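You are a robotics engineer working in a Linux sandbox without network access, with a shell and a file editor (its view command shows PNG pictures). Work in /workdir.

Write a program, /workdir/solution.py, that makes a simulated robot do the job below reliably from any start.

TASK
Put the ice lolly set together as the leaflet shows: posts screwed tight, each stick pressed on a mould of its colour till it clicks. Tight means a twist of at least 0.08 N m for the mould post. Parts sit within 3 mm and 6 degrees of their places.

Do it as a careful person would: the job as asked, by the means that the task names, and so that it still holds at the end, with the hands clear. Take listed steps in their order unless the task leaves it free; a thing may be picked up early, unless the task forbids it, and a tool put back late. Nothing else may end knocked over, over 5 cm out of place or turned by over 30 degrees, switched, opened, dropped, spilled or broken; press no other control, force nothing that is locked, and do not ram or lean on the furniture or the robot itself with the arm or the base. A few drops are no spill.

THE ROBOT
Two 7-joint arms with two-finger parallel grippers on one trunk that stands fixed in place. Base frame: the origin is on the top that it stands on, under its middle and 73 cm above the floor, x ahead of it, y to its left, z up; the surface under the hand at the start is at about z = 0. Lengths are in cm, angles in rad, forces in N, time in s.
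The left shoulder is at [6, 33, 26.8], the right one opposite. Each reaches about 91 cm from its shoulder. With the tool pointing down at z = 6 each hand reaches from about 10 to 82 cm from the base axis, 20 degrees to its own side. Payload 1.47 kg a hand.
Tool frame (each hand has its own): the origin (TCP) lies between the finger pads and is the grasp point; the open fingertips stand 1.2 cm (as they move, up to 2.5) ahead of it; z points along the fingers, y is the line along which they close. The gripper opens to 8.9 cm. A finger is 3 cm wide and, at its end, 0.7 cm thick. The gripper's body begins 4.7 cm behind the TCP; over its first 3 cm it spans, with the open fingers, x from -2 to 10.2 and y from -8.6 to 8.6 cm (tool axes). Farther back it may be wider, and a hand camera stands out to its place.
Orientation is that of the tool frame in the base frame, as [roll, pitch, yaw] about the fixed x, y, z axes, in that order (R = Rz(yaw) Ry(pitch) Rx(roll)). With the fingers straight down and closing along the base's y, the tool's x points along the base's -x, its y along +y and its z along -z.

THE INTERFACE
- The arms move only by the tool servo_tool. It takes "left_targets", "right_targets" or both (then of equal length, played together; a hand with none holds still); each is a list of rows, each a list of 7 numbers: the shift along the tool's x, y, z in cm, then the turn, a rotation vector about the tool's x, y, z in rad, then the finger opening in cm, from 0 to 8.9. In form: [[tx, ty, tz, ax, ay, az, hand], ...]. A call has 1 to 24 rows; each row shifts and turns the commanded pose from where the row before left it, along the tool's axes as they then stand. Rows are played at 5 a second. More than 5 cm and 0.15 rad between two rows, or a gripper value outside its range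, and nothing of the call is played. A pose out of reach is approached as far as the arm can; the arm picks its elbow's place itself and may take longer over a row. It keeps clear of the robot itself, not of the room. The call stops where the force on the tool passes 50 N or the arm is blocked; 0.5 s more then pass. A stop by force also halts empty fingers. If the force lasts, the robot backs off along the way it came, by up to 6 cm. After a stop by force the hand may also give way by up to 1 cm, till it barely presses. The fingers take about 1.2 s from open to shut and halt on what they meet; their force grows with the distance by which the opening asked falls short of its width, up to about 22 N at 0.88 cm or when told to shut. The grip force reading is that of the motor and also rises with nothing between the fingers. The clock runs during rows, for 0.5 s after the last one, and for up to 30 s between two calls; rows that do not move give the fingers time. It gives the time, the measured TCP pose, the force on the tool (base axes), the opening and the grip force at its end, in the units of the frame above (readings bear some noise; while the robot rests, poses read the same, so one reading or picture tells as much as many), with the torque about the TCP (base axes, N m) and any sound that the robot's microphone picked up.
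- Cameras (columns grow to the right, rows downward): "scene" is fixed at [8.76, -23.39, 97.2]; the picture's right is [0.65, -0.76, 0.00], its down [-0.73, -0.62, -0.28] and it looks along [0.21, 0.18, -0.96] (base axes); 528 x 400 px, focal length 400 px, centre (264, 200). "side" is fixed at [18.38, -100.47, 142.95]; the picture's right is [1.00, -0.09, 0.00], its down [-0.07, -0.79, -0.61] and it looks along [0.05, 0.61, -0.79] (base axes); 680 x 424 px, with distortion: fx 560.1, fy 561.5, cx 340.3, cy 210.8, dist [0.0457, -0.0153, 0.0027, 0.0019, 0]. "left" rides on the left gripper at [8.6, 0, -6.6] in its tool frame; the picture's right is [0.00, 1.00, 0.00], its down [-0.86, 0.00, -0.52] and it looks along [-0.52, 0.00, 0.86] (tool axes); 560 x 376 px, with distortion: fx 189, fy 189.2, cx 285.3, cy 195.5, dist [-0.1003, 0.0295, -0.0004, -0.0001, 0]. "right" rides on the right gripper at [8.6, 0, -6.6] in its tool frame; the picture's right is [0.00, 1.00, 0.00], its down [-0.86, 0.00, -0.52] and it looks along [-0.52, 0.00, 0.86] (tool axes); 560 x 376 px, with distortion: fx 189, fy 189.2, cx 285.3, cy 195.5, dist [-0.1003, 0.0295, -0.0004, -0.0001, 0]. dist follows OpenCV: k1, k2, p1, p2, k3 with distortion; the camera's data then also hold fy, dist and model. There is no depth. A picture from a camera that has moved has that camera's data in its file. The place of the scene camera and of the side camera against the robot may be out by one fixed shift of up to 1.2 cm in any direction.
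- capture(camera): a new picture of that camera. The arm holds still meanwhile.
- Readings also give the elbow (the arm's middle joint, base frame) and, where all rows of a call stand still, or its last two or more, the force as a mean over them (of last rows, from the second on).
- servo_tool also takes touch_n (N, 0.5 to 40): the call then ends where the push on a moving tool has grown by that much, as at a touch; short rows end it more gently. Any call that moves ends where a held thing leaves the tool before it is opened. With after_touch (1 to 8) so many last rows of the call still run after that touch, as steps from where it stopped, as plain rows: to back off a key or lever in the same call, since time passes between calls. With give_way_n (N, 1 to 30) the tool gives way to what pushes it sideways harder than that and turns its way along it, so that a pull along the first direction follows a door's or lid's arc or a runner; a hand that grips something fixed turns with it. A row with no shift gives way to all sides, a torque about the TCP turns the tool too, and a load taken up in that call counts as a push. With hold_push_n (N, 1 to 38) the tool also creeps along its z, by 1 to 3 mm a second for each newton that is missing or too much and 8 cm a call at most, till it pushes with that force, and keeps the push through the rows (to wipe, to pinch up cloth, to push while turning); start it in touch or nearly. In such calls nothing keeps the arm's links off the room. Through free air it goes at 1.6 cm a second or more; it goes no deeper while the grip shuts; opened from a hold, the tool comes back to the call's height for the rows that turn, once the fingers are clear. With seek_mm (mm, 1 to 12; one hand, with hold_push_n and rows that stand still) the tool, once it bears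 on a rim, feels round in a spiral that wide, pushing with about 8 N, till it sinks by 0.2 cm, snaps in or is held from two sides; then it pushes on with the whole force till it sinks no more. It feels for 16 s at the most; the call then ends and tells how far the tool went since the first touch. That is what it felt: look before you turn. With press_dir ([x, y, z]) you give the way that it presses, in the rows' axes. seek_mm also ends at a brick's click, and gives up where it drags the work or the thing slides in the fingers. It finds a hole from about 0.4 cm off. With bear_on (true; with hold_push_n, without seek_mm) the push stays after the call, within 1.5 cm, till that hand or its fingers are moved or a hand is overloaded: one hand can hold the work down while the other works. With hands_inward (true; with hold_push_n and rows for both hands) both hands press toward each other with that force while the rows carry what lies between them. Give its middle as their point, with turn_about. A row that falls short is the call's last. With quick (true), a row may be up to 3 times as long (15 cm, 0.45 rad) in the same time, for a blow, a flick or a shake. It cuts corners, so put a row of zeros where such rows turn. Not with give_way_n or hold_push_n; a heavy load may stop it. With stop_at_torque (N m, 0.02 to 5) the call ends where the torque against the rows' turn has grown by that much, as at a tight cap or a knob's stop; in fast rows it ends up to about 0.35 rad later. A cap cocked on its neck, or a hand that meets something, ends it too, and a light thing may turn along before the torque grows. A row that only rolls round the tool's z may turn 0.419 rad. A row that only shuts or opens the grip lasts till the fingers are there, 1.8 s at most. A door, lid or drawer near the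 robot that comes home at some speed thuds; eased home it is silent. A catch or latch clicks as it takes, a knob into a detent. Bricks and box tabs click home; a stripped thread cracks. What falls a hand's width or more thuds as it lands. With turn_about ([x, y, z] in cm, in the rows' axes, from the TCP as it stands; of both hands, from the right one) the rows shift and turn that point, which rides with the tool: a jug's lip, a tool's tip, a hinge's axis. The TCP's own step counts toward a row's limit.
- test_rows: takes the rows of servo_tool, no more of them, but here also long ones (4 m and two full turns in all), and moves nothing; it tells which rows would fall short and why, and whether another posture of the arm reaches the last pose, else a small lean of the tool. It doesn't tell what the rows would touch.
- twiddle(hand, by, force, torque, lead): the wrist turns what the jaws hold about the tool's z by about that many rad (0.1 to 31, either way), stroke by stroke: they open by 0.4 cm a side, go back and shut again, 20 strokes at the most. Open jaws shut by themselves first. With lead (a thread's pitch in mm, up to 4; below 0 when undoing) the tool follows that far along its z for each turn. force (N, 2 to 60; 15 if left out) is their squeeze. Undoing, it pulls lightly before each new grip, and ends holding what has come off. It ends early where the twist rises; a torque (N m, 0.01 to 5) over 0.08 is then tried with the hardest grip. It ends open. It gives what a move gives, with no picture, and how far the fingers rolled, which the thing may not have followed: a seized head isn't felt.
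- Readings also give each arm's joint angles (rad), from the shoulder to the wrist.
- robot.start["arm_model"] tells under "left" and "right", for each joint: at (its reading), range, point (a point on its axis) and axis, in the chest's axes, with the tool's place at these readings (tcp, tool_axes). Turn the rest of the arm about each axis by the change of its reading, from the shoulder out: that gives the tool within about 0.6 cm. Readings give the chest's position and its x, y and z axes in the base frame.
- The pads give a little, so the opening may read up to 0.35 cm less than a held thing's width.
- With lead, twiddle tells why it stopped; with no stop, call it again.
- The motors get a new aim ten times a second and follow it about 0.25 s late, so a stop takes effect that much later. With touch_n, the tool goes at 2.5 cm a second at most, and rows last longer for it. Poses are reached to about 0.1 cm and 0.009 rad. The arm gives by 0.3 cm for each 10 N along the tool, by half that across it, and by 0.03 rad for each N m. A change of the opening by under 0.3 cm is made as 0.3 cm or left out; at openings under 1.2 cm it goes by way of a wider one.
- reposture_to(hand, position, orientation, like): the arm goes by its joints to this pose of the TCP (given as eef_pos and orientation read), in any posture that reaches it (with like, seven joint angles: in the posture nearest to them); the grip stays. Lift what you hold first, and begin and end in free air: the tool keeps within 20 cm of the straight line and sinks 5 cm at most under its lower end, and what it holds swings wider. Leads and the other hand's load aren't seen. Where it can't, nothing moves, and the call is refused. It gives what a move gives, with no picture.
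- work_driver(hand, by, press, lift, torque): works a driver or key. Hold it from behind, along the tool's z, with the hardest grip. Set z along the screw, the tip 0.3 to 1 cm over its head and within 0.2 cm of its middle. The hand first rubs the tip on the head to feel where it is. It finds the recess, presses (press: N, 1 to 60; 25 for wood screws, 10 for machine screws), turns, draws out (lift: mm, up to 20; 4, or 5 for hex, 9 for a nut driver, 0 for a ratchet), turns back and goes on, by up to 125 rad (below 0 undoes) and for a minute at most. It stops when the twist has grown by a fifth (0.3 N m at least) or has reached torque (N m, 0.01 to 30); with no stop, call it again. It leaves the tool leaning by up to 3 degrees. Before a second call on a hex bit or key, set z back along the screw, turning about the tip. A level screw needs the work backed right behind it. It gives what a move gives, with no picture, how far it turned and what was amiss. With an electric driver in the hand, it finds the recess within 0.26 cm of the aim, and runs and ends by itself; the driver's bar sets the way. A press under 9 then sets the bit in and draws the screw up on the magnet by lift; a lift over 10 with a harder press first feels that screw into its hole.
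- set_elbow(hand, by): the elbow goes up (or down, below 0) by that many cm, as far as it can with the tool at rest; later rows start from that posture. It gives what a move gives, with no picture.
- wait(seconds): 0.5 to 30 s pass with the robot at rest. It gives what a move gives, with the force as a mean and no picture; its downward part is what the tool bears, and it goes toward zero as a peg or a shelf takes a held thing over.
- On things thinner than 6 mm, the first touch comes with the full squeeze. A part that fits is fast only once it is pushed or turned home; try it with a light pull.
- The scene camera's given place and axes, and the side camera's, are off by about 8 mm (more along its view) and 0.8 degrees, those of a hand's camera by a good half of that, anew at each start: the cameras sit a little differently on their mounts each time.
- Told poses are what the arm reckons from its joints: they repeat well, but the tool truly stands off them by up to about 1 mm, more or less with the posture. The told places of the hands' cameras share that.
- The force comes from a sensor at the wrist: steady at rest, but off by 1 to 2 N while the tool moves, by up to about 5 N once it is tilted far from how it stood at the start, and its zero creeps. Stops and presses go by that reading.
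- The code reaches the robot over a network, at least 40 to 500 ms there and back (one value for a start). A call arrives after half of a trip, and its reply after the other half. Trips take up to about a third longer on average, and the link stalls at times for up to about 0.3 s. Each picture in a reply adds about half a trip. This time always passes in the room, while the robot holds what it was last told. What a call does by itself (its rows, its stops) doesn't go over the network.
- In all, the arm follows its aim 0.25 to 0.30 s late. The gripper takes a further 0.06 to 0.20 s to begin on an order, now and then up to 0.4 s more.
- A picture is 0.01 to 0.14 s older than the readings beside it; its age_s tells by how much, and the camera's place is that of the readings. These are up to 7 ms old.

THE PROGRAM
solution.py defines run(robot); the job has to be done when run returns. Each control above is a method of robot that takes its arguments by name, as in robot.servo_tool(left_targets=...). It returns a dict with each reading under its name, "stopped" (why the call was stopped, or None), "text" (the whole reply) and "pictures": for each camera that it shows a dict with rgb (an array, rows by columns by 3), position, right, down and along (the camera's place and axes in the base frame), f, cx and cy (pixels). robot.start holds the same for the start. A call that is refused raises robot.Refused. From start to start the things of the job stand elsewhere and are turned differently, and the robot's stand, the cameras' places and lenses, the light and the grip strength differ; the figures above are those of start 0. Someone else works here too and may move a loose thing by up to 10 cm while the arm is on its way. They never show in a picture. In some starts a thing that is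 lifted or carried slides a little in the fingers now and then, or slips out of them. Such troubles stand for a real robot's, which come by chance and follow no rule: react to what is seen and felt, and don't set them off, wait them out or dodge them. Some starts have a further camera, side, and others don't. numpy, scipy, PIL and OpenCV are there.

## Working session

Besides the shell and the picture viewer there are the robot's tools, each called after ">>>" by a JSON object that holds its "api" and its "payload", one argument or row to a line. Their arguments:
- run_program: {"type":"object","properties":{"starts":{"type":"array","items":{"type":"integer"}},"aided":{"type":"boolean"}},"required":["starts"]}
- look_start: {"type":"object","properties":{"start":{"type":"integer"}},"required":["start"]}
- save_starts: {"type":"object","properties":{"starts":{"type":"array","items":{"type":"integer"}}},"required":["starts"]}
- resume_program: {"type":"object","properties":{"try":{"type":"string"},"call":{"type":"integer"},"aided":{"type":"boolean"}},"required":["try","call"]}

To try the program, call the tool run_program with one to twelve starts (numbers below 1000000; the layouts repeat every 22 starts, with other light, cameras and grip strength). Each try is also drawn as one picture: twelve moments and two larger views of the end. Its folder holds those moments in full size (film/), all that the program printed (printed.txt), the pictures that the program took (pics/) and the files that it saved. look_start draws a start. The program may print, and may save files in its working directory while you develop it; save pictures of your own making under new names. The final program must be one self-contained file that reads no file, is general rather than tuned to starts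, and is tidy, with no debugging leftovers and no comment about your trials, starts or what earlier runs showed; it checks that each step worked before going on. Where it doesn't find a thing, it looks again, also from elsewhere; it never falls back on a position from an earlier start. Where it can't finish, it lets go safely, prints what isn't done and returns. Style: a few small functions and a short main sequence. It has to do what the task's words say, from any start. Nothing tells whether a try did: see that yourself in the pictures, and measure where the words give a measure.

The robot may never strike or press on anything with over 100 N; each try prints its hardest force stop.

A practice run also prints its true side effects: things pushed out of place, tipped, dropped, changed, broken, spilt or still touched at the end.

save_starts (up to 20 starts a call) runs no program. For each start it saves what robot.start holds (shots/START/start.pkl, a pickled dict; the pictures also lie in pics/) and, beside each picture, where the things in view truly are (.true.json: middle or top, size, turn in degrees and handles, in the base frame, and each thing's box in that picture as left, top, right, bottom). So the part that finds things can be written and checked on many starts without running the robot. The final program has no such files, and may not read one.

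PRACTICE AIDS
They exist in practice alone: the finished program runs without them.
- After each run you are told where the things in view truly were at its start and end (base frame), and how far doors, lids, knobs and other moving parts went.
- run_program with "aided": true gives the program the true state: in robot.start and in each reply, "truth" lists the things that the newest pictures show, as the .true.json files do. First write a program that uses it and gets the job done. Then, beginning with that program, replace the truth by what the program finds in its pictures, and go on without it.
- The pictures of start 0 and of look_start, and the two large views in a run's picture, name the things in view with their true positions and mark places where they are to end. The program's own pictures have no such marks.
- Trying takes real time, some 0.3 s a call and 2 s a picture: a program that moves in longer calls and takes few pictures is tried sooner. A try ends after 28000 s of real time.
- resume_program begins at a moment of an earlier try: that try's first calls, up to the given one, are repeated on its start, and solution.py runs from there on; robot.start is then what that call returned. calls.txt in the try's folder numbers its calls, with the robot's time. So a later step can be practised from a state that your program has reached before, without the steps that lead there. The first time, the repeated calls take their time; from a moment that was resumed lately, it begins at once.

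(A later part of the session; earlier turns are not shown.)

>>> {"api": "run_program", "payload": {
  "starts": [260,261,262,263,264,265,266,267,268,269,270,273]
}}

```text
start 260: the program ran to its end; ended at 787 s after 443 calls; force stops 0; side effects: none; picture: runs/089_start260/film.png
truly, at the start (base frame, cm): mould base middle [24.5, -12.7, 1.0], turned -85.0 degrees; mould deck middle [41.0, -12.7, 2.2], turned -88.0 degrees; lolly mould middle [13.2, 6.2, 4.8], turned -88.0 degrees; lolly mould middle [19.0, 15.4, 4.8], turned -88.0 degrees; lolly mould middle [13.0, 15.2, 4.8], turned -88.0 degrees; lolly mould middle [25.2, 6.6, 4.8], turned -88.0 degrees; lolly mould middle [25.0, 15.6, 4.8], turned -88.0 degrees; lolly mould middle [19.2, 6.4, 4.8], turned -88.0 degrees; mould post middle [41.5, 2.6, 3.7], turned 72.0 degrees; mould post middle [47.4, -27.9, 3.7], turned 113.0 degrees; lolly stick middle [33.1, -33.9, 5.9], turned -99.0 degrees; lolly stick middle [25.7, -41.8, 5.9], turned -99.0 degrees; lolly stick middle [31.6, -42.8, 5.9], turned -99.0 degrees; lolly stick middle [21.2, -32.0, 5.9], turned -99.0 degrees; lolly stick middle [19.8, -40.8, 5.9], turned -99.0 degrees; lolly stick middle [27.1, -32.9, 5.9], turned -99.0 degrees
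truly, at the end (base frame, cm): mould base middle [25.1, -13.1, 1.0], turned -77.0 degrees; mould deck middle [25.1, -13.1, 7.2], turned -77.0 degrees; lolly mould middle [21.4, -8.2, 5.6], turned -77.0 degrees; lolly mould middle [26.5, -7.1, 5.6], turned -77.0 degrees; lolly mould middle [27.7, -12.5, 5.6], turned -77.0 degrees; lolly mould middle [22.7, -13.8, 5.6], turned -77.0 degrees; lolly mould middle [28.9, -17.9, 5.6], turned -77.0 degrees; lolly mould middle [23.9, -19.2, 5.6], turned -75.0 degrees; mould post middle [22.8, -3.4, 4.5], turned 51.0 degrees; mould post middle [27.4, -22.7, 4.5], turned 154.0 degrees; lolly stick middle [21.4, -8.3, 9.3], turned -77.0 degrees; lolly stick middle [26.5, -7.1, 9.3], turned -77.0 degrees; lolly stick middle [22.7, -13.8, 9.3], turned -77.0 degrees; lolly stick middle [27.7, -12.6, 9.3], turned -77.0 degrees; lolly stick middle [28.9, -18.0, 9.3], turned -77.0 degrees; lolly stick middle [24.0, -19.2, 9.3], turned -77.0 degrees

start 261: the program ran to its end; ended at 812 s after 447 calls; force stops 0; side effects: none; picture: runs/089_start261/film.png
truly, at the start (base frame, cm): mould base middle [24.3, -0.8, 1.0], turned -90.0 degrees; mould deck middle [40.7, -1.0, 2.2], turned -81.0 degrees; lolly mould middle [21.2, 19.8, 4.8], turned -102.0 degrees; lolly mould middle [29.0, 27.4, 4.8], turned -102.0 degrees; lolly mould middle [23.1, 28.6, 4.8], turned -102.0 degrees; lolly mould middle [32.9, 17.3, 4.8], turned -102.0 degrees; lolly mould middle [34.9, 26.1, 4.8], turned -102.0 degrees; lolly mould middle [27.1, 18.6, 4.8], turned -102.0 degrees; mould post middle [44.7, 21.1, 3.7], turned 108.0 degrees; mould post middle [38.3, -16.4, 3.7], turned 84.0 degrees; lolly stick middle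 [30.9, -23.3, 5.9], turned -66.0 degrees; lolly stick middle [29.0, -34.0, 5.9], turned -66.0 degrees; lolly stick middle [34.5, -31.6, 5.9], turned -66.0 degrees; lolly stick middle [19.9, -28.1, 5.9], turned -66.0 degrees; lolly stick middle [23.5, -36.4, 5.9], turned -66.0 degrees; lolly stick middle [25.4, -25.7, 5.9], turned -66.0 degrees
truly, at the end (base frame, cm): mould base middle [24.9, -1.0, 1.0], turned -81.0 degrees; mould deck middle [24.9, -1.1, 7.2], turned -81.0 degrees; lolly mould middle [26.6, 4.8, 5.6], turned -80.0 degrees; lolly mould middle [21.4, 3.9, 5.6], turned -81.0 degrees; lolly mould middle [27.5, -0.7, 5.6], turned -82.0 degrees; lolly mould middle [22.4, -1.6, 5.6], turned -85.0 degrees; lolly mould middle [23.2, -7.1, 5.6], turned -82.0 degrees; lolly mould middle [28.5, -6.2, 5.6], turned -81.0 degrees; mould post middle [23.3, 8.7, 4.5], turned 89.0 degrees; mould post middle [26.5, -10.8, 4.5], turned 98.0 degrees; lolly stick middle [21.4, 3.8, 9.3], turned -81.0 degrees; lolly stick middle [26.6, 4.8, 9.4], turned -80.0 degrees; lolly stick middle [22.4, -1.6, 9.3], turned -81.0 degrees; lolly stick middle [27.5, -0.8, 9.3], turned -83.0 degrees; lolly stick middle [28.4, -6.1, 9.3], turned -81.0 degrees; lolly stick middle [23.2, -7.1, 9.3], turned -82.0 degrees

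start 262: the program ran to its end; ended at 1019 s after 622 calls; force stops 0; side effects: none; picture: runs/089_start262/film.png
truly, at the start (base frame, cm): mould base middle [23.9, 2.8, 1.0], turned -120.0 degrees; mould deck middle [43.4, -1.5, 2.2], turned -94.0 degrees; lolly mould middle [16.4, 23.5, 4.8], turned -92.0 degrees; lolly mould middle [22.7, 32.3, 4.8], turned -92.0 degrees; lolly mould middle [16.7, 32.5, 4.8], turned -92.0 degrees; lolly mould middle [28.4, 23.1, 4.8], turned -92.0 degrees; lolly mould middle [28.7, 32.1, 4.8], turned -92.0 degrees; lolly mould middle [22.4, 23.3, 4.8], turned -92.0 degrees; mould post middle [40.8, 13.8, 3.7], turned 53.0 degrees; mould post middle [48.3, -18.6, 3.7], turned 76.0 degrees; lolly stick middle [29.3, -23.3, 5.9], turned -58.0 degrees; lolly stick middle [29.0, -34.1, 5.9], turned -58.0 degrees; lolly stick middle [34.1, -31.0, 5.9], turned -58.0 degrees; lolly stick middle [19.1, -29.7, 5.9], turned -58.0 degrees; lolly stick middle [23.9, -37.3, 5.9], turned -58.0 degrees; lolly stick middle [24.2, -26.5, 5.9], turned -58.0 degrees
truly, at the end (base frame, cm): mould base middle [24.1, 3.2, 1.0], turned -111.0 degrees; mould deck middle [24.1, 3.2, 7.2], turned -111.0 degrees; lolly mould middle [23.7, 9.2, 5.6], turned -111.0 degrees; lolly mould middle [28.5, 7.4, 5.6], turned -111.0 degrees; lolly mould middle [26.6, 2.1, 5.6], turned -111.0 degrees; lolly mould middle [21.8, 4.2, 5.6], turned -110.0 degrees; lolly mould middle [19.7, -1.2, 5.6], turned -111.0 degrees; lolly mould middle [24.6, -3.1, 5.6], turned -111.0 degrees; mould post middle [27.7, 12.5, 4.5], turned 67.0 degrees; mould post middle [20.6, -6.0, 4.5], turned 146.0 degrees; lolly stick middle [28.5, 7.5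, 9.3], turned 69.0 degrees; lolly stick middle [23.8, 9.3, 9.3], turned 69.0 degrees; lolly stick middle [21.8, 4.1, 9.3], turned 69.0 degrees; lolly stick middle [26.6, 2.2, 9.3], turned -111.0 degrees; lolly stick middle [19.7, -1.2, 9.3], turned 69.0 degrees; lolly stick middle [24.6, -3.0, 9.3], turned 69.0 degrees

start 263: the program ran to its end; ended at 737 s after 454 calls; force stops 0; side effects: none; picture: runs/089_start263/film.png
truly, at the start (base frame, cm): mould base middle [24.6, -11.4, 1.0], turned -99.0 degrees; mould deck middle [42.4, -9.9, 2.2], turned -93.0 degrees; lolly mould middle [15.4, 15.0, 4.8], turned -127.0 degrees; lolly mould middle [25.6, 18.6, 4.8], turned -127.0 degrees; lolly mould middle [20.8, 22.2, 4.8], turned -127.0 degrees; lolly mould middle [24.9, 7.8, 4.8], turned -127.0 degrees; lolly mould middle [30.4, 15.0, 4.8], turned -127.0 degrees; lolly mould middle [20.2, 11.4, 4.8], turned -127.0 degrees; mould post middle [43.3, 10.7, 3.7], turned 117.0 degrees; mould post middle [47.5, -29.0, 3.7], turned 120.0 degrees; lolly stick middle [33.9, -30.8, 5.9], turned -76.0 degrees; lolly stick middle [30.3, -40.9, 5.9], turned -76.0 degrees; lolly stick middle [36.1, -39.5, 5.9], turned -76.0 degrees; lolly stick middle [22.3, -33.7, 5.9], turned -76.0 degrees; lolly stick middle [24.5, -42.4, 5.9], turned -76.0 degrees; lolly stick middle [28.1, -32.2, 5.9], turned -76.0 degrees
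truly, at the end (base frame, cm): mould base middle [26.3, -11.4, 1.0], turned -95.0 degrees; mould deck middle [26.4, -11.5, 7.2], turned -95.0 degrees; lolly mould middle [29.6, -6.2, 5.6], turned -95.0 degrees; lolly mould middle [24.3, -5.6, 5.6], turned -96.0 degrees; lolly mould middle [29.0, -11.8, 5.6], turned -96.0 degrees; lolly mould middle [23.8, -11.4, 5.6], turned -95.0 degrees; lolly mould middle [23.2, -16.9, 5.6], turned -96.0 degrees; lolly mould middle [28.4, -17.4, 5.6], turned -95.0 degrees; mould post middle [27.3, -1.6, 4.5], turned 101.0 degrees; mould post middle [25.4, -21.3, 4.5], turned 147.0 degrees; lolly stick middle [24.3, -5.7, 9.3], turned -96.0 degrees; lolly stick middle [29.5, -6.1, 9.3], turned -95.0 degrees; lolly stick middle [23.8, -11.3, 9.3], turned -96.0 degrees; lolly stick middle [29.0, -11.8, 9.3], turned -95.0 degrees; lolly stick middle [28.4, -17.4, 9.3], turned -95.0 degrees; lolly stick middle [23.2, -16.9, 9.3], turned -95.0 degrees

start 264: the program ran to its end; ended at 699 s after 452 calls; force stops 0; side effects: none; picture: runs/089_start264/film.png
truly, at the start (base frame, cm): mould base middle [27.8, -0.9, 1.0], turned -95.0 degrees; mould deck middle [42.8, -1.5, 2.2], turned -88.0 degrees; lolly mould middle [23.6, 18.7, 4.8], turned -85.0 degrees; lolly mould middle [28.8, 28.2, 4.8], turned -85.0 degrees; lolly mould middle [22.8, 27.7, 4.8], turned -85.0 degrees; lolly mould middle [35.5, 19.7, 4.8], turned -85.0 degrees; lolly mould middle [34.8, 28.7, 4.8], turned -85.0 degrees; lolly mould middle [29.6, 19.2, 4.8], turned -85.0 degrees; mould post middle [41.3, 19.8, 3.7], turned 81.0 degrees; mould post middle [36.2, -17.5, 3.7], turned 120.0 degrees; lolly stick middle [30.4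, -24.1, 5.9], turned -86.0 degrees; lolly stick middle [25.1, -33.6, 5.9], turned -86.0 degrees; lolly stick middle [31.0, -33.1, 5.9], turned -86.0 degrees; lolly stick middle [18.4, -25.0, 5.9], turned -86.0 degrees; lolly stick middle [19.1, -34.0, 5.9], turned -86.0 degrees; lolly stick middle [24.4, -24.6, 5.9], turned -86.0 degrees
truly, at the end (base frame, cm): mould base middle [28.8, -1.1, 1.0], turned -89.0 degrees; mould deck middle [28.9, -1.2, 7.2], turned -89.0 degrees; lolly mould middle [31.3, 4.4, 5.6], turned -88.0 degrees; lolly mould middle [26.2, 4.4, 5.6], turned -89.0 degrees; lolly mould middle [31.4, -1.2, 5.6], turned -89.0 degrees; lolly mould middle [26.3, -1.3, 5.6], turned -89.0 degrees; lolly mould middle [26.3, -6.9, 5.6], turned -89.0 degrees; lolly mould middle [31.5, -6.7, 5.6], turned -88.0 degrees; mould post middle [28.7, 8.8, 4.5], turned 74.0 degrees; mould post middle [29.0, -11.0, 4.5], turned 172.0 degrees; lolly stick middle [26.2, 4.4, 9.3], turned -89.0 degrees; lolly stick middle [31.3, 4.6, 9.4], turned -88.0 degrees; lolly stick middle [26.3, -1.2, 9.3], turned -90.0 degrees; lolly stick middle [31.4, -1.2, 9.3], turned -89.0 degrees; lolly stick middle [31.5, -6.7, 9.3], turned -87.0 degrees; lolly stick middle [26.3, -6.8, 9.3], turned -89.0 degrees

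start 265: the program ran to its end; ended at 717 s after 453 calls; force stops 0; side effects: none; picture: runs/089_start265/film.png
truly, at the start (base frame, cm): mould base middle [29.6, -0.7, 1.0], turned -88.0 degrees; mould deck middle [43.0, -1.0, 2.2], turned -90.0 degrees; lolly mould middle [15.8, 18.5, 4.8], turned -93.0 degrees; lolly mould middle [22.3, 27.2, 4.8], turned -93.0 degrees; lolly mould middle [16.3, 27.5, 4.8], turned -93.0 degrees; lolly mould middle [27.8, 17.8, 4.8], turned -93.0 degrees; lolly mould middle [28.3, 26.8, 4.8], turned -93.0 degrees; lolly mould middle [21.8, 18.2, 4.8], turned -93.0 degrees; mould post middle [34.7, 25.7, 3.7], turned 90.0 degrees; mould post middle [43.7, -19.3, 3.7], turned 122.0 degrees; lolly stick middle [30.3, -18.5, 5.9], turned -71.0 degrees; lolly stick middle [27.6, -29.0, 5.9], turned -71.0 degrees; lolly stick middle [33.2, -27.0, 5.9], turned -71.0 degrees; lolly stick middle [18.9, -22.5, 5.9], turned -71.0 degrees; lolly stick middle [21.9, -31.0, 5.9], turned -71.0 degrees; lolly stick middle [24.6, -20.5, 5.9], turned -71.0 degrees
truly, at the end (base frame, cm): mould base middle [31.2, -0.6, 1.0], turned -83.0 degrees; mould deck middle [31.2, -0.7, 7.2], turned -82.0 degrees; lolly mould middle [27.9, 4.5, 5.6], turned -81.0 degrees; lolly mould middle [33.1, 5.3, 5.6], turned -83.0 degrees; lolly mould middle [33.7, -0.3, 5.6], turned -82.0 degrees; lolly mould middle [28.6, -1.0, 5.6], turned -82.0 degrees; lolly mould middle [29.4, -6.5, 5.6], turned -82.0 degrees; lolly mould middle [34.5, -5.8, 5.6], turned -83.0 degrees; mould post middle [29.9, 9.2, 4.5], turned 62.0 degrees; mould post middle [32.5, -10.4, 4.5], turned 115.0 degrees; lolly stick middle [28.0, 4.5,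 9.3], turned -82.0 degrees; lolly stick middle [33.1, 5.3, 9.3], turned -83.0 degrees; lolly stick middle [28.7, -0.9, 9.3], turned -82.0 degrees; lolly stick middle [33.7, -0.4, 9.3], turned -83.0 degrees; lolly stick middle [34.5, -5.8, 9.3], turned -83.0 degrees; lolly stick middle [29.4, -6.4, 9.3], turned -83.0 degrees

start 266: the program ran to its end; ended at 766 s after 524 calls; force stops 0; side effects: none; picture: runs/089_start266/film.png
truly, at the start (base frame, cm): mould base middle [22.7, -0.8, 1.0], turned -87.0 degrees; mould deck middle [39.0, -1.4, 2.2], turned -102.0 degrees; lolly mould middle [24.0, 23.2, 4.8], turned -97.0 degrees; lolly mould middle [31.0, 31.4, 4.8], turned -97.0 degrees; lolly mould middle [25.0, 32.2, 4.8], turned -97.0 degrees; lolly mould middle [35.9, 21.8, 4.8], turned -97.0 degrees; lolly mould middle [37.0, 30.7, 4.8], turned -97.0 degrees; lolly mould middle [29.9, 22.5, 4.8], turned -97.0 degrees; mould post middle [42.2, 15.1, 3.7], turned 124.0 degrees; mould post middle [47.3, -19.0, 3.7], turned 70.0 degrees; lolly stick middle [34.5, -22.0, 5.9], turned -103.0 degrees; lolly stick middle [26.6, -29.3, 5.9], turned -103.0 degrees; lolly stick middle [32.4, -30.7, 5.9], turned -103.0 degrees; lolly stick middle [22.9, -19.2, 5.9], turned -103.0 degrees; lolly stick middle [20.8, -27.9, 5.9], turned -103.0 degrees; lolly stick middle [28.7, -20.6, 5.9], turned -103.0 degrees
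truly, at the end (base frame, cm): mould base middle [24.4, -3.0, 1.0], turned -88.0 degrees; mould deck middle [24.4, -3.1, 7.2], turned -89.0 degrees; lolly mould middle [26.9, 2.7, 5.6], turned -89.0 degrees; lolly mould middle [21.8, 2.6, 5.6], turned -89.0 degrees; lolly mould middle [27.0, -3.0, 5.6], turned -89.0 degrees; lolly mould middle [21.8, -3.2, 5.6], turned -89.0 degrees; lolly mould middle [22.0, -8.6, 5.6], turned -89.0 degrees; lolly mould middle [27.2, -8.7, 5.6], turned -89.0 degrees; mould post middle [24.1, 6.9, 4.5], turned 115.0 degrees; mould post middle [24.6, -12.9, 4.5], turned 99.0 degrees; lolly stick middle [26.9, 2.7, 9.3], turned -89.0 degrees; lolly stick middle [21.8, 2.5, 9.3], turned -89.0 degrees; lolly stick middle [21.8, -3.1, 9.3], turned -88.0 degrees; lolly stick middle [27.0, -3.0, 9.3], turned -89.0 degrees; lolly stick middle [27.2, -8.6, 9.3], turned -89.0 degrees; lolly stick middle [22.0, -8.7, 9.3], turned -89.0 degrees

start 267: the program ran to its end; ended at 697 s after 444 calls; force stops 0; side effects: none; picture: runs/089_start267/film.png
truly, at the start (base frame, cm): mould base middle [24.0, -10.3, 1.0], turned -87.0 degrees; mould deck middle [42.4, -12.9, 2.2], turned -92.0 degrees; lolly mould middle [19.6, 8.9, 4.8], turned -59.0 degrees; lolly mould middle [20.0, 19.7, 4.8], turned -59.0 degrees; lolly mould middle [14.9, 16.6, 4.8], turned -59.0 degrees; lolly mould middle [29.8, 15.2, 4.8], turned -59.0 degrees; lolly mould middle [25.1, 22.8, 4.8], turned -59.0 degrees; lolly mould middle [24.7, 12.0, 4.8], turned -59.0 degrees; mould post middle [38.6, 4.9, 3.7], turned 64.0 degrees; mould post middle [42.5, -34.3, 3.7], turned 69.0 degrees; lolly stick middle [32.6, -31.7, 5.9],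 turned -70.0 degrees; lolly stick middle [30.1, -42.2, 5.9], turned -70.0 degrees; lolly stick middle [35.7, -40.1, 5.9], turned -70.0 degrees; lolly stick middle [21.3, -35.9, 5.9], turned -70.0 degrees; lolly stick middle [24.5, -44.3, 5.9], turned -70.0 degrees; lolly stick middle [27.0, -33.8, 5.9], turned -70.0 degrees
truly, at the end (base frame, cm): mould base middle [24.7, -10.7, 1.0], turned -83.0 degrees; mould deck middle [24.7, -10.8, 7.2], turned -83.0 degrees; lolly mould middle [26.6, -5.0, 5.6], turned -81.0 degrees; lolly mould middle [21.5, -5.6, 5.6], turned -83.0 degrees; lolly mould middle [27.3, -10.5, 5.6], turned -83.0 degrees; lolly mould middle [22.1, -11.2, 5.6], turned -82.0 degrees; lolly mould middle [28.0, -16.1, 5.6], turned -83.0 degrees; lolly mould middle [22.8, -16.8, 5.6], turned -83.0 degrees; mould post middle [23.5, -0.9, 4.5], turned 39.0 degrees; mould post middle [25.9, -20.6, 4.5], turned 120.0 degrees; lolly stick middle [21.5, -5.5, 9.3], turned -83.0 degrees; lolly stick middle [26.6, -5.0, 9.3], turned -83.0 degrees; lolly stick middle [22.1, -11.1, 9.3], turned -83.0 degrees; lolly stick middle [27.3, -10.5, 9.3], turned -82.0 degrees; lolly stick middle [22.8, -16.7, 9.3], turned -83.0 degrees; lolly stick middle [28.0, -16.1, 9.3], turned -83.0 degrees

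start 268: the program ran to its end; ended at 798 s after 474 calls; force stops 0; side effects: none; picture: runs/089_start268/film.png
truly, at the start (base frame, cm): mould base middle [25.9, -5.5, 1.0], turned -104.0 degrees; mould deck middle [43.0, -1.0, 2.2], turned -90.0 degrees; lolly mould middle [25.1, 16.6, 4.8], turned -84.0 degrees; lolly mould middle [30.0, 26.2, 4.8], turned -84.0 degrees; lolly mould middle [24.1, 25.6, 4.8], turned -84.0 degrees; lolly mould middle [37.0, 17.9, 4.8], turned -84.0 degrees; lolly mould middle [36.0, 26.9, 4.8], turned -84.0 degrees; lolly mould middle [31.0, 17.3, 4.8], turned -84.0 degrees; mould post middle [43.7, 21.1, 3.7], turned 54.0 degrees; mould post middle [40.8, -22.8, 3.7], turned 115.0 degrees; lolly stick middle [32.9, -25.7, 5.9], turned -90.0 degrees; lolly stick middle [27.0, -34.7, 5.9], turned -90.0 degrees; lolly stick middle [33.0, -34.7, 5.9], turned -90.0 degrees; lolly stick middle [20.9, -25.8, 5.9], turned -90.0 degrees; lolly stick middle [21.0, -34.8, 5.9], turned -90.0 degrees; lolly stick middle [26.9, -25.7, 5.9], turned -90.0 degrees
truly, at the end (base frame, cm): mould base middle [27.5, -5.5, 1.0], turned -97.0 degrees; mould deck middle [27.5, -5.6, 7.2], turned -97.0 degrees; lolly mould middle [30.8, -0.3, 5.6], turned -97.0 degrees; lolly mould middle [25.6, 0.3, 5.6], turned -96.0 degrees; lolly mould middle [30.1, -5.9, 5.6], turned -97.0 degrees; lolly mould middle [25.0, -5.3, 5.6], turned -97.0 degrees; lolly mould middle [24.2, -10.9, 5.6], turned -97.0 degrees; lolly mould middle [29.4, -11.5, 5.6], turned -97.0 degrees; mould post middle [28.7, 4.3, 4.5], turned 38.0 degrees; mould post middle [26.3, -15.3, 4.5], turned 174.0 degrees; lolly stick middle [25.6, 0.3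, 9.3], turned -96.0 degrees; lolly stick middle [30.8, -0.3, 9.3], turned -97.0 degrees; lolly stick middle [30.1, -5.9, 9.3], turned -97.0 degrees; lolly stick middle [25.0, -5.2, 9.3], turned 82.0 degrees; lolly stick middle [29.4, -11.5, 9.3], turned -98.0 degrees; lolly stick middle [24.3, -10.9, 9.3], turned -98.0 degrees

start 269: the program ran to its end; ended at 835 s after 505 calls; force stops 0; side effects: none; picture: runs/089_start269/film.png
truly, at the start (base frame, cm): mould base middle [26.5, -20.7, 1.0], turned -94.0 degrees; mould deck middle [41.3, -19.6, 2.2], turned -91.0 degrees; lolly mould middle [19.0, -2.9, 4.8], turned -60.0 degrees; lolly mould middle [19.7, 7.9, 4.8], turned -60.0 degrees; lolly mould middle [14.5, 4.9, 4.8], turned -60.0 degrees; lolly mould middle [29.4, 3.2, 4.8], turned -60.0 degrees; lolly mould middle [24.8, 10.9, 4.8], turned -60.0 degrees; lolly mould middle [24.2, 0.1, 4.8], turned -60.0 degrees; mould post middle [45.4, -4.1, 3.7], turned 61.0 degrees; mould post middle [38.8, -45.8, 3.7], turned 58.0 degrees; lolly stick middle [28.6, -41.6, 5.9], turned -86.0 degrees; lolly stick middle [23.3, -51.0, 5.9], turned -86.0 degrees; lolly stick middle [29.3, -50.6, 5.9], turned -86.0 degrees; lolly stick middle [16.7, -42.4, 5.9], turned -86.0 degrees; lolly stick middle [17.3, -51.4, 5.9], turned -86.0 degrees; lolly stick middle [22.6, -42.0, 5.9], turned -86.0 degrees
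truly, at the end (base frame, cm): mould base middle [28.3, -20.5, 1.0], turned -88.0 degrees; mould deck middle [28.3, -20.6, 7.2], turned -88.0 degrees; lolly mould middle [30.7, -14.9, 5.6], turned -90.0 degrees; lolly mould middle [25.5, -15.1, 5.6], turned -88.0 degrees; lolly mould middle [25.8, -20.7, 5.6], turned -88.0 degrees; lolly mould middle [30.9, -20.5, 5.6], turned -88.0 degrees; lolly mould middle [26.0, -26.3, 5.6], turned -88.0 degrees; lolly mould middle [31.1, -26.2, 5.6], turned -88.0 degrees; mould post middle [28.0, -10.6, 4.5], turned 61.0 degrees; mould post middle [28.7, -30.4, 4.5], turned 119.0 degrees; lolly stick middle [30.7, -14.9, 9.3], turned -87.0 degrees; lolly stick middle [25.5, -15.0, 9.3], turned -87.0 degrees; lolly stick middle [25.8, -20.6, 9.3], turned -88.0 degrees; lolly stick middle [30.9, -20.6, 9.3], turned -88.0 degrees; lolly stick middle [26.0, -26.4, 9.3], turned -88.0 degrees; lolly stick middle [31.1, -26.2, 9.3], turned -88.0 degrees

start 270: the program ran to its end; ended at 665 s after 444 calls; force stops 0; side effects: none; picture: runs/089_start270/film.png
truly, at the start (base frame, cm): mould base middle [29.4, -23.4, 1.0], turned -90.0 degrees; mould deck middle [44.4, -22.8, 2.2], turned -94.0 degrees; lolly mould middle [24.0, -0.3, 4.8], turned -79.0 degrees; lolly mould middle [28.2, 9.7, 4.8], turned -79.0 degrees; lolly mould middle [22.3, 8.5, 4.8], turned -79.0 degrees; lolly mould middle [35.8, 2.0, 4.8], turned -79.0 degrees; lolly mould middle [34.1, 10.8, 4.8], turned -79.0 degrees; lolly mould middle [29.9, 0.8, 4.8], turned -79.0 degrees; mould post middle [48.9, -3.5, 3.7], turned 81.0 degrees; mould post middle [46.3, -39.3, 3.7], turned 93.0 degrees; lolly stick middle [25.8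, -41.0, 5.9], turned -63.0 degrees; lolly stick middle [24.5, -51.7, 5.9], turned -63.0 degrees; lolly stick middle [29.9, -49.0, 5.9], turned -63.0 degrees; lolly stick middle [15.1, -46.4, 5.9], turned -63.0 degrees; lolly stick middle [19.2, -54.4, 5.9], turned -63.0 degrees; lolly stick middle [20.5, -43.7, 5.9], turned -63.0 degrees
truly, at the end (base frame, cm): mould base middle [30.6, -23.2, 1.0], turned -82.0 degrees; mould deck middle [30.7, -23.2, 7.2], turned -83.0 degrees; lolly mould middle [32.4, -17.3, 5.6], turned -84.0 degrees; lolly mould middle [27.4, -18.0, 5.6], turned -83.0 degrees; lolly mould middle [28.1, -23.5, 5.6], turned -82.0 degrees; lolly mould middle [33.2, -22.9, 5.6], turned -84.0 degrees; lolly mould middle [28.7, -29.2, 5.6], turned -83.0 degrees; lolly mould middle [33.9, -28.6, 5.6], turned -83.0 degrees; mould post middle [29.3, -13.4, 4.5], turned 68.0 degrees; mould post middle [31.9, -33.0, 4.5], turned 87.0 degrees; lolly stick middle [32.5, -17.4, 9.3], turned -84.0 degrees; lolly stick middle [27.4, -18.0, 9.3], turned -82.0 degrees; lolly stick middle [28.1, -23.5, 9.3], turned -83.0 degrees; lolly stick middle [33.2, -22.8, 9.3], turned -85.0 degrees; lolly stick middle [28.7, -29.2, 9.3], turned -83.0 degrees; lolly stick middle [33.9, -28.4, 9.3], turned -83.0 degrees

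start 273: the program ran to its end; ended at 699 s after 454 calls; force stops 0; side effects: none; picture: runs/089_start273/film.png
truly, at the start (base frame, cm): mould base middle [24.8, -11.9, 1.0], turned -80.0 degrees; mould deck middle [42.7, -9.1, 2.2], turned -87.0 degrees; lolly mould middle [16.3, 6.7, 4.8], turned -68.0 degrees; lolly mould middle [18.5, 17.3, 4.8], turned -68.0 degrees; lolly mould middle [12.9, 15.0, 4.8], turned -68.0 degrees; lolly mould middle [27.4, 11.2, 4.8], turned -68.0 degrees; lolly mould middle [24.0, 19.5, 4.8], turned -68.0 degrees; lolly mould middle [21.9, 8.9, 4.8], turned -68.0 degrees; mould post middle [44.5, 8.4, 3.7], turned 93.0 degrees; mould post middle [41.3, -23.5, 3.7], turned 84.0 degrees; lolly stick middle [39.3, -33.8, 5.9], turned -86.0 degrees; lolly stick middle [34.0, -43.2, 5.9], turned -86.0 degrees; lolly stick middle [40.0, -42.7, 5.9], turned -86.0 degrees; lolly stick middle [27.4, -34.6, 5.9], turned -86.0 degrees; lolly stick middle [28.0, -43.6, 5.9], turned -86.0 degrees; lolly stick middle [33.3, -34.2, 5.9], turned -86.0 degrees
truly, at the end (base frame, cm): mould base middle [25.1, -11.9, 1.0], turned -78.0 degrees; mould deck middle [25.1, -11.9, 7.2], turned -78.0 degrees; lolly mould middle [21.4, -7.1, 5.6], turned -78.0 degrees; lolly mould middle [26.5, -6.0, 5.6], turned -78.0 degrees; lolly mould middle [27.6, -11.3, 5.6], turned -78.0 degrees; lolly mould middle [22.5, -12.5, 5.6], turned -78.0 degrees; lolly mould middle [28.9, -16.8, 5.6], turned -77.0 degrees; lolly mould middle [23.8, -18.0, 5.6], turned -78.0 degrees; mould post middle [23.0, -2.2, 4.5], turned 88.0 degrees; mould post middle [27.2, -21.6, 4.5], turned 102.0 degrees; lolly stick middle [21.4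, -7.0, 9.3], turned -77.0 degrees; lolly stick middle [26.5, -5.9, 9.3], turned -78.0 degrees; lolly stick middle [22.5, -12.4, 9.3], turned -77.0 degrees; lolly stick middle [27.7, -11.3, 9.3], turned -78.0 degrees; lolly stick middle [28.9, -16.8, 9.3], turned -78.0 degrees; lolly stick middle [23.8, -18.1, 9.3], turned -78.0 degrees
```

```bash
cd /workdir; for d in runs/089_start*; do echo "$d waits=$(grep -c wait $d/calls.txt) captures=$(grep -c capture $d/calls.txt) printed=$(wc -c < $d/printed.txt)"; done; cat dev/measure.py; head -3 dev/ends4.txt; cat dev/ends.py; ls runs/089_start262
```

```text
runs/089_start260 waits=6 captures=64 printed=0
runs/089_start261 waits=6 captures=66 printed=0
runs/089_start262 waits=8 captures=104 printed=0
runs/089_start263 waits=6 captures=65 printed=0
runs/089_start264 waits=6 captures=65 printed=0
runs/089_start265 waits=6 captures=65 printed=0
runs/089_start266 waits=6 captures=80 printed=0
runs/089_start267 waits=6 captures=64 printed=0
runs/089_start268 waits=6 captures=72 printed=0
runs/089_start269 waits=8 captures=78 printed=0
runs/089_start270 waits=6 captures=64 printed=0
runs/089_start273 waits=6 captures=64 printed=0
"""stdin rows: start | base x y yaw | deck | 6 moulds | 2 posts (x y) | 6 sticks -> worst offset (mm) and turn (deg)"""
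import sys, numpy as np
for line in sys.stdin:
    if not line.strip(): continue
    name, base, deck, moulds, posts, sticks = line.split('|')
    num = lambda s, n: np.array(s.split(), float).reshape(-1, n)
    bx, by, byaw = num(base, 3)[0]; c, s = np.cos(np.radians(byaw)), np.sin(np.radians(byaw))
    slots = [(x, y) for x in (5.6, 0, -5.6) for y in (2.6, -2.6)]; out = []
    for kind, rows, places in (('deck', num(deck, 3), [(0, 0)]), ('moulds', num(moulds, 3), slots), ('posts', num(posts, 2), [(9.9, 0), (-9.9, 0)]), ('sticks', num(sticks, 3), slots)):
        local = (rows[:, :2] - (bx, by)) @ np.array([[c, -s], [s, c]])
        d = np.linalg.norm(local[:, None] - np.array(places)[None], axis=2)
        assert len(set(d.argmin(1))) == len(places) == len(rows)
        turn = abs((rows[:, 2] - byaw + 90) % 180 - 90).max() if rows.shape[1] == 3 else 0
        out.append(f'{kind} {10 * d.min(1).max():.1f}mm/{turn:.0f}deg')
    print(name, *out)
246|27.1 -5.5 -94|27.1 -5.5 -94|24.8 0.3 -94 30.1 -0.2 -94 29.7 -5.8 -94 24.5 -5.4 -95 24.1 -10.9 -95 29.3 -11.4 -94|27.9 4.4 26.4 -15.3|24.9 0.2 -94 30.2 -0.2 -94 24.5 -5.4 -94 29.7 -5.8 -94 29.3 -11.3 -94 24.1 -11.0 -95
255|26.9 -23.1 -85|26.8 -23.1 -85|23.7 -17.9 -85 29.0 -17.4 -84 24.3 -23.5 -85 29.4 -23.0 -83 24.8 -29.0 -85 30.0 -28.6 -85|25.9 -13.2 27.8 -32.9|29.0 -17.4 -85 23.7 -17.7 -84 24.3 -23.5 -85 29.4 -23.0 -85 24.8 -29.0 -85 30.0 -28.7 -85
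256|30.2 0.4 -87|30.2 0.3 -87|32.6 6.0 -87 27.3 5.7 -90 32.8 0.4 -87 27.6 0.1 -86 27.9 -5.4 -87 33.1 -5.2 -87|29.8 10.2 30.7 -9.5|27.3 5.7 -87 32.6 6.1 -88 27.6 0.1 -87 32.8 0.5 -88 33.1 -5.2 -87 27.9 -5.5 -87
import sys, glob, cv2, numpy as np
tiles = []
for d in sorted(sum([glob.glob(f'runs/{r}_start*') for r in sys.argv[2:]], [])):
    img = cv2.imread(sorted(glob.glob(d + '/film/11_*.png'))[-1])
    h, w = img.shape[:2]
    f = img.astype(np.float32)
    b, g, r = f[..., 0], f[..., 1], f[..., 2]
    tot = b + g + r + 30
    purple = ((r - g) / tot > 0.06) & ((b - g) / tot > 0.06)
    purple[:int(h * .25)] = 0
    score = cv2.blur(purple.astype(np.float32), (25, 25))
    y, x = np.unravel_index(score.argmax(), score.shape)
    x0, y0 = int(np.clip(x - 110, 0, w - 180)), int(np.clip(y - 85, 0, h - 140))
    t = cv2.resize(img[y0:y0 + 140, x0:x0 + 180], None, fx=2.4, fy=2.4, interpolation=cv2.INTER_CUBIC)
    t = np.clip(t.astype(np.float32) * (200 / np.percentile(t, 98)), 0, 255).astype(np.uint8)
    cv2.putText(t, d.split('start')[1], (6, 22), 0, 0.7, (255, 255, 255), 2)
    tiles.append(t)
while len(tiles) % 3: tiles.append(np.zeros_like(tiles[0]))
cv2.imwrite(sys.argv[1], np.vstack([np.hstack(tiles[i:i + 3]) for i in range(0, len(tiles), 3)]))
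calls.txt
film
film.png
pics
printed.txt
solution.py
```

```bash
cd /workdir && cat > dev/ends5.txt <<'E'
260|25.1 -13.1 -77|25.1 -13.1 -77|21.4 -8.2 -77 26.5 -7.1 -77 27.7 -12.5 -77 22.7 -13.8 -77 28.9 -17.9 -77 23.9 -19.2 -75|22.8 -3.4 27.4 -22.7|21.4 -8.3 -77 26.5 -7.1 -77 22.7 -13.8 -77 27.7 -12.6 -77 28.9 -18.0 -77 24.0 -19.2 -77
261|24.9 -1.0 -81|24.9 -1.1 -81|26.6 4.8 -80 21.4 3.9 -81 27.5 -0.7 -82 22.4 -1.6 -85 23.2 -7.1 -82 28.5 -6.2 -81|23.3 8.7 26.5 -10.8|21.4 3.8 -81 26.6 4.8 -80 22.4 -1.6 -81 27.5 -0.8 -83 28.4 -6.1 -81 23.2 -7.1 -82
262|24.1 3.2 -111|24.1 3.2 -111|23.7 9.2 -111 28.5 7.4 -111 26.6 2.1 -111 21.8 4.2 -110 19.7 -1.2 -111 24.6 -3.1 -111|27.7 12.5 20.6 -6.0|28.5 7.5 69 23.8 9.3 69 21.8 4.1 69 26.6 2.2 -111 19.7 -1.2 69 24.6 -3.0 69
263|26.3 -11.4 -95|26.4 -11.5 -95|29.6 -6.2 -95 24.3 -5.6 -96 29.0 -11.8 -96 23.8 -11.4 -95 23.2 -16.9 -96 28.4 -17.4 -95|27.3 -1.6 25.4 -21.3|24.3 -5.7 -96 29.5 -6.1 -95 23.8 -11.3 -96 29.0 -11.8 -95 28.4 -17.4 -95 23.2 -16.9 -95
264|28.8 -1.1 -89|28.9 -1.2 -89|31.3 4.4 -88 26.2 4.4 -89 31.4 -1.2 -89 26.3 -1.3 -89 26.3 -6.9 -89 31.5 -6.7 -88|28.7 8.8 29.0 -11.0|26.2 4.4 -89 31.3 4.6 -88 26.3 -1.2 -90 31.4 -1.2 -89 31.5 -6.7 -87 26.3 -6.8 -89
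265|31.2 -0.6 -83|31.2 -0.7 -82|27.9 4.5 -81 33.1 5.3 -83 33.7 -0.3 -82 28.6 -1.0 -82 29.4 -6.5 -82 34.5 -5.8 -83|29.9 9.2 32.5 -10.4|28.0 4.5 -82 33.1 5.3 -83 28.7 -0.9 -82 33.7 -0.4 -83 34.5 -5.8 -83 29.4 -6.4 -83
266|24.4 -3.0 -88|24.4 -3.1 -89|26.9 2.7 -89 21.8 2.6 -89 27.0 -3.0 -89 21.8 -3.2 -89 22.0 -8.6 -89 27.2 -8.7 -89|24.1 6.9 24.6 -12.9|26.9 2.7 -89 21.8 2.5 -89 21.8 -3.1 -88 27.0 -3.0 -89 27.2 -8.6 -89 22.0 -8.7 -89
267|24.7 -10.7 -83|24.7 -10.8 -83|26.6 -5.0 -81 21.5 -5.6 -83 27.3 -10.5 -83 22.1 -11.2 -82 28.0 -16.1 -83 22.8 -16.8 -83|23.5 -0.9 25.9 -20.6|21.5 -5.5 -83 26.6 -5.0 -83 22.1 -11.1 -83 27.3 -10.5 -82 22.8 -16.7 -83 28.0 -16.1 -83
268|27.5 -5.5 -97|27.5 -5.6 -97|30.8 -0.3 -97 25.6 0.3 -96 30.1 -5.9 -97 25.0 -5.3 -97 24.2 -10.9 -97 29.4 -11.5 -97|28.7 4.3 26.3 -15.3|25.6 0.3 -96 30.8 -0.3 -97 30.1 -5.9 -97 25.0 -5.2 82 29.4 -11.5 -98 24.3 -10.9 -98
269|28.3 -20.5 -88|28.3 -20.6 -88|30.7 -14.9 -90 25.5 -15.1 -88 25.8 -20.7 -88 30.9 -20.5 -88 26.0 -26.3 -88 31.1 -26.2 -88|28.0 -10.6 28.7 -30.4|30.7 -14.9 -87 25.5 -15.0 -87 25.8 -20.6 -88 30.9 -20.6 -88 26.0 -26.4 -88 31.1 -26.2 -88
270|30.6 -23.2 -82|30.7 -23.2 -83|32.4 -17.3 -84 27.4 -18.0 -83 28.1 -23.5 -82 33.2 -22.9 -84 28.7 -29.2 -83 33.9 -28.6 -83|29.3 -13.4 31.9 -33.0|32.5 -17.4 -84 27.4 -18.0 -82 28.1 -23.5 -83 33.2 -22.8 -85 28.7 -29.2 -83 33.9 -28.4 -83
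273|25.1 -11.9 -78|25.1 -11.9 -78|21.4 -7.1 -78 26.5 -6.0 -78 27.6 -11.3 -78 22.5 -12.5 -78 28.9 -16.8 -77 23.8 -18.0 -78|23.0 -2.2 27.2 -21.6|21.4 -7.0 -77 26.5 -5.9 -78 22.5 -12.4 -77 27.7 -11.3 -78 28.9 -16.8 -78 23.8 -18.1 -78
E
python dev/measure.py < dev/ends5.txt; python dev/ends.py v/ends089.png 089; for s in 262 269; do echo == $s; grep -n wait runs/089_start$s/calls.txt; done; for d in runs/089_start*; do echo "$d snaps=$(grep -c snap $d/calls.txt) thud=$(grep -ci thud $d/calls.txt) crack=$(grep -ci crack $d/calls.txt)"; done; head -5 runs/089_start262/calls.txt
```

```text
260 deck 0.0mm/0deg moulds 1.8mm/2deg posts 0.9mm/0deg sticks 1.8mm/0deg
261 deck 1.0mm/0deg moulds 2.3mm/4deg posts 0.9mm/0deg sticks 3.3mm/2deg
262 deck 0.0mm/0deg moulds 1.8mm/1deg posts 0.8mm/0deg sticks 1.3mm/0deg
263 deck 1.4mm/0deg moulds 2.7mm/1deg posts 1.5mm/0deg sticks 2.1mm/1deg
264 deck 1.4mm/0deg moulds 1.8mm/1deg posts 0.7mm/0deg sticks 1.5mm/2deg
265 deck 1.0mm/1deg moulds 1.5mm/2deg posts 1.0mm/0deg sticks 1.5mm/1deg
266 deck 1.0mm/1deg moulds 2.2mm/1deg posts 1.5mm/0deg sticks 1.9mm/1deg
267 deck 1.0mm/0deg moulds 2.2mm/2deg posts 0.7mm/0deg sticks 1.8mm/1deg
268 deck 1.0mm/0deg moulds 1.6mm/1deg posts 0.3mm/0deg sticks 1.7mm/1deg
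269 deck 1.0mm/0deg moulds 1.9mm/2deg posts 0.5mm/0deg sticks 2.4mm/1deg
270 deck 1.0mm/1deg moulds 2.2mm/2deg posts 0.8mm/0deg sticks 1.5mm/3deg
273 deck 0.0mm/0deg moulds 1.4mm/1deg posts 0.4mm/0deg sticks 2.0mm/1deg
== 262
1:1 1.6 s wait
5:5 16.5 s wait
211:211 373.6 s wait
220:220 392.3 s wait
528:528 869.0 s wait
531:531 878.4 s wait
616:616 1007.1 s wait
617:617 1008.8 s wait
== 269
1:1 1.6 s wait
3:3 5.6 s wait
178:178 311.2 s wait
184:184 322.1 s wait
473:473 770.4 s wait
479:479 781.9 s wait
499:499 825.1 s wait
505:505 835.2 s wait
runs/089_start260 snaps=0 thud=0 crack=0
runs/089_start261 snaps=0 thud=0 crack=0
runs/089_start262 snaps=0 thud=0 crack=0
runs/089_start263 snaps=0 thud=0 crack=0
runs/089_start264 snaps=0 thud=0 crack=0
runs/089_start265 snaps=0 thud=0 crack=0
runs/089_start266 snaps=0 thud=0 crack=0
runs/089_start267 snaps=0 thud=0 crack=0
runs/089_start268 snaps=0 thud=0 crack=0
runs/089_start269 snaps=0 thud=0 crack=0
runs/089_start270 snaps=0 thud=0 crack=0
runs/089_start273 snaps=0 thud=0 crack=0
1 1.6 s wait
2 7.1 s servo_tool
3 11.4 s servo_tool
4 14.9 s reposture_to
5 16.5 s wait
```

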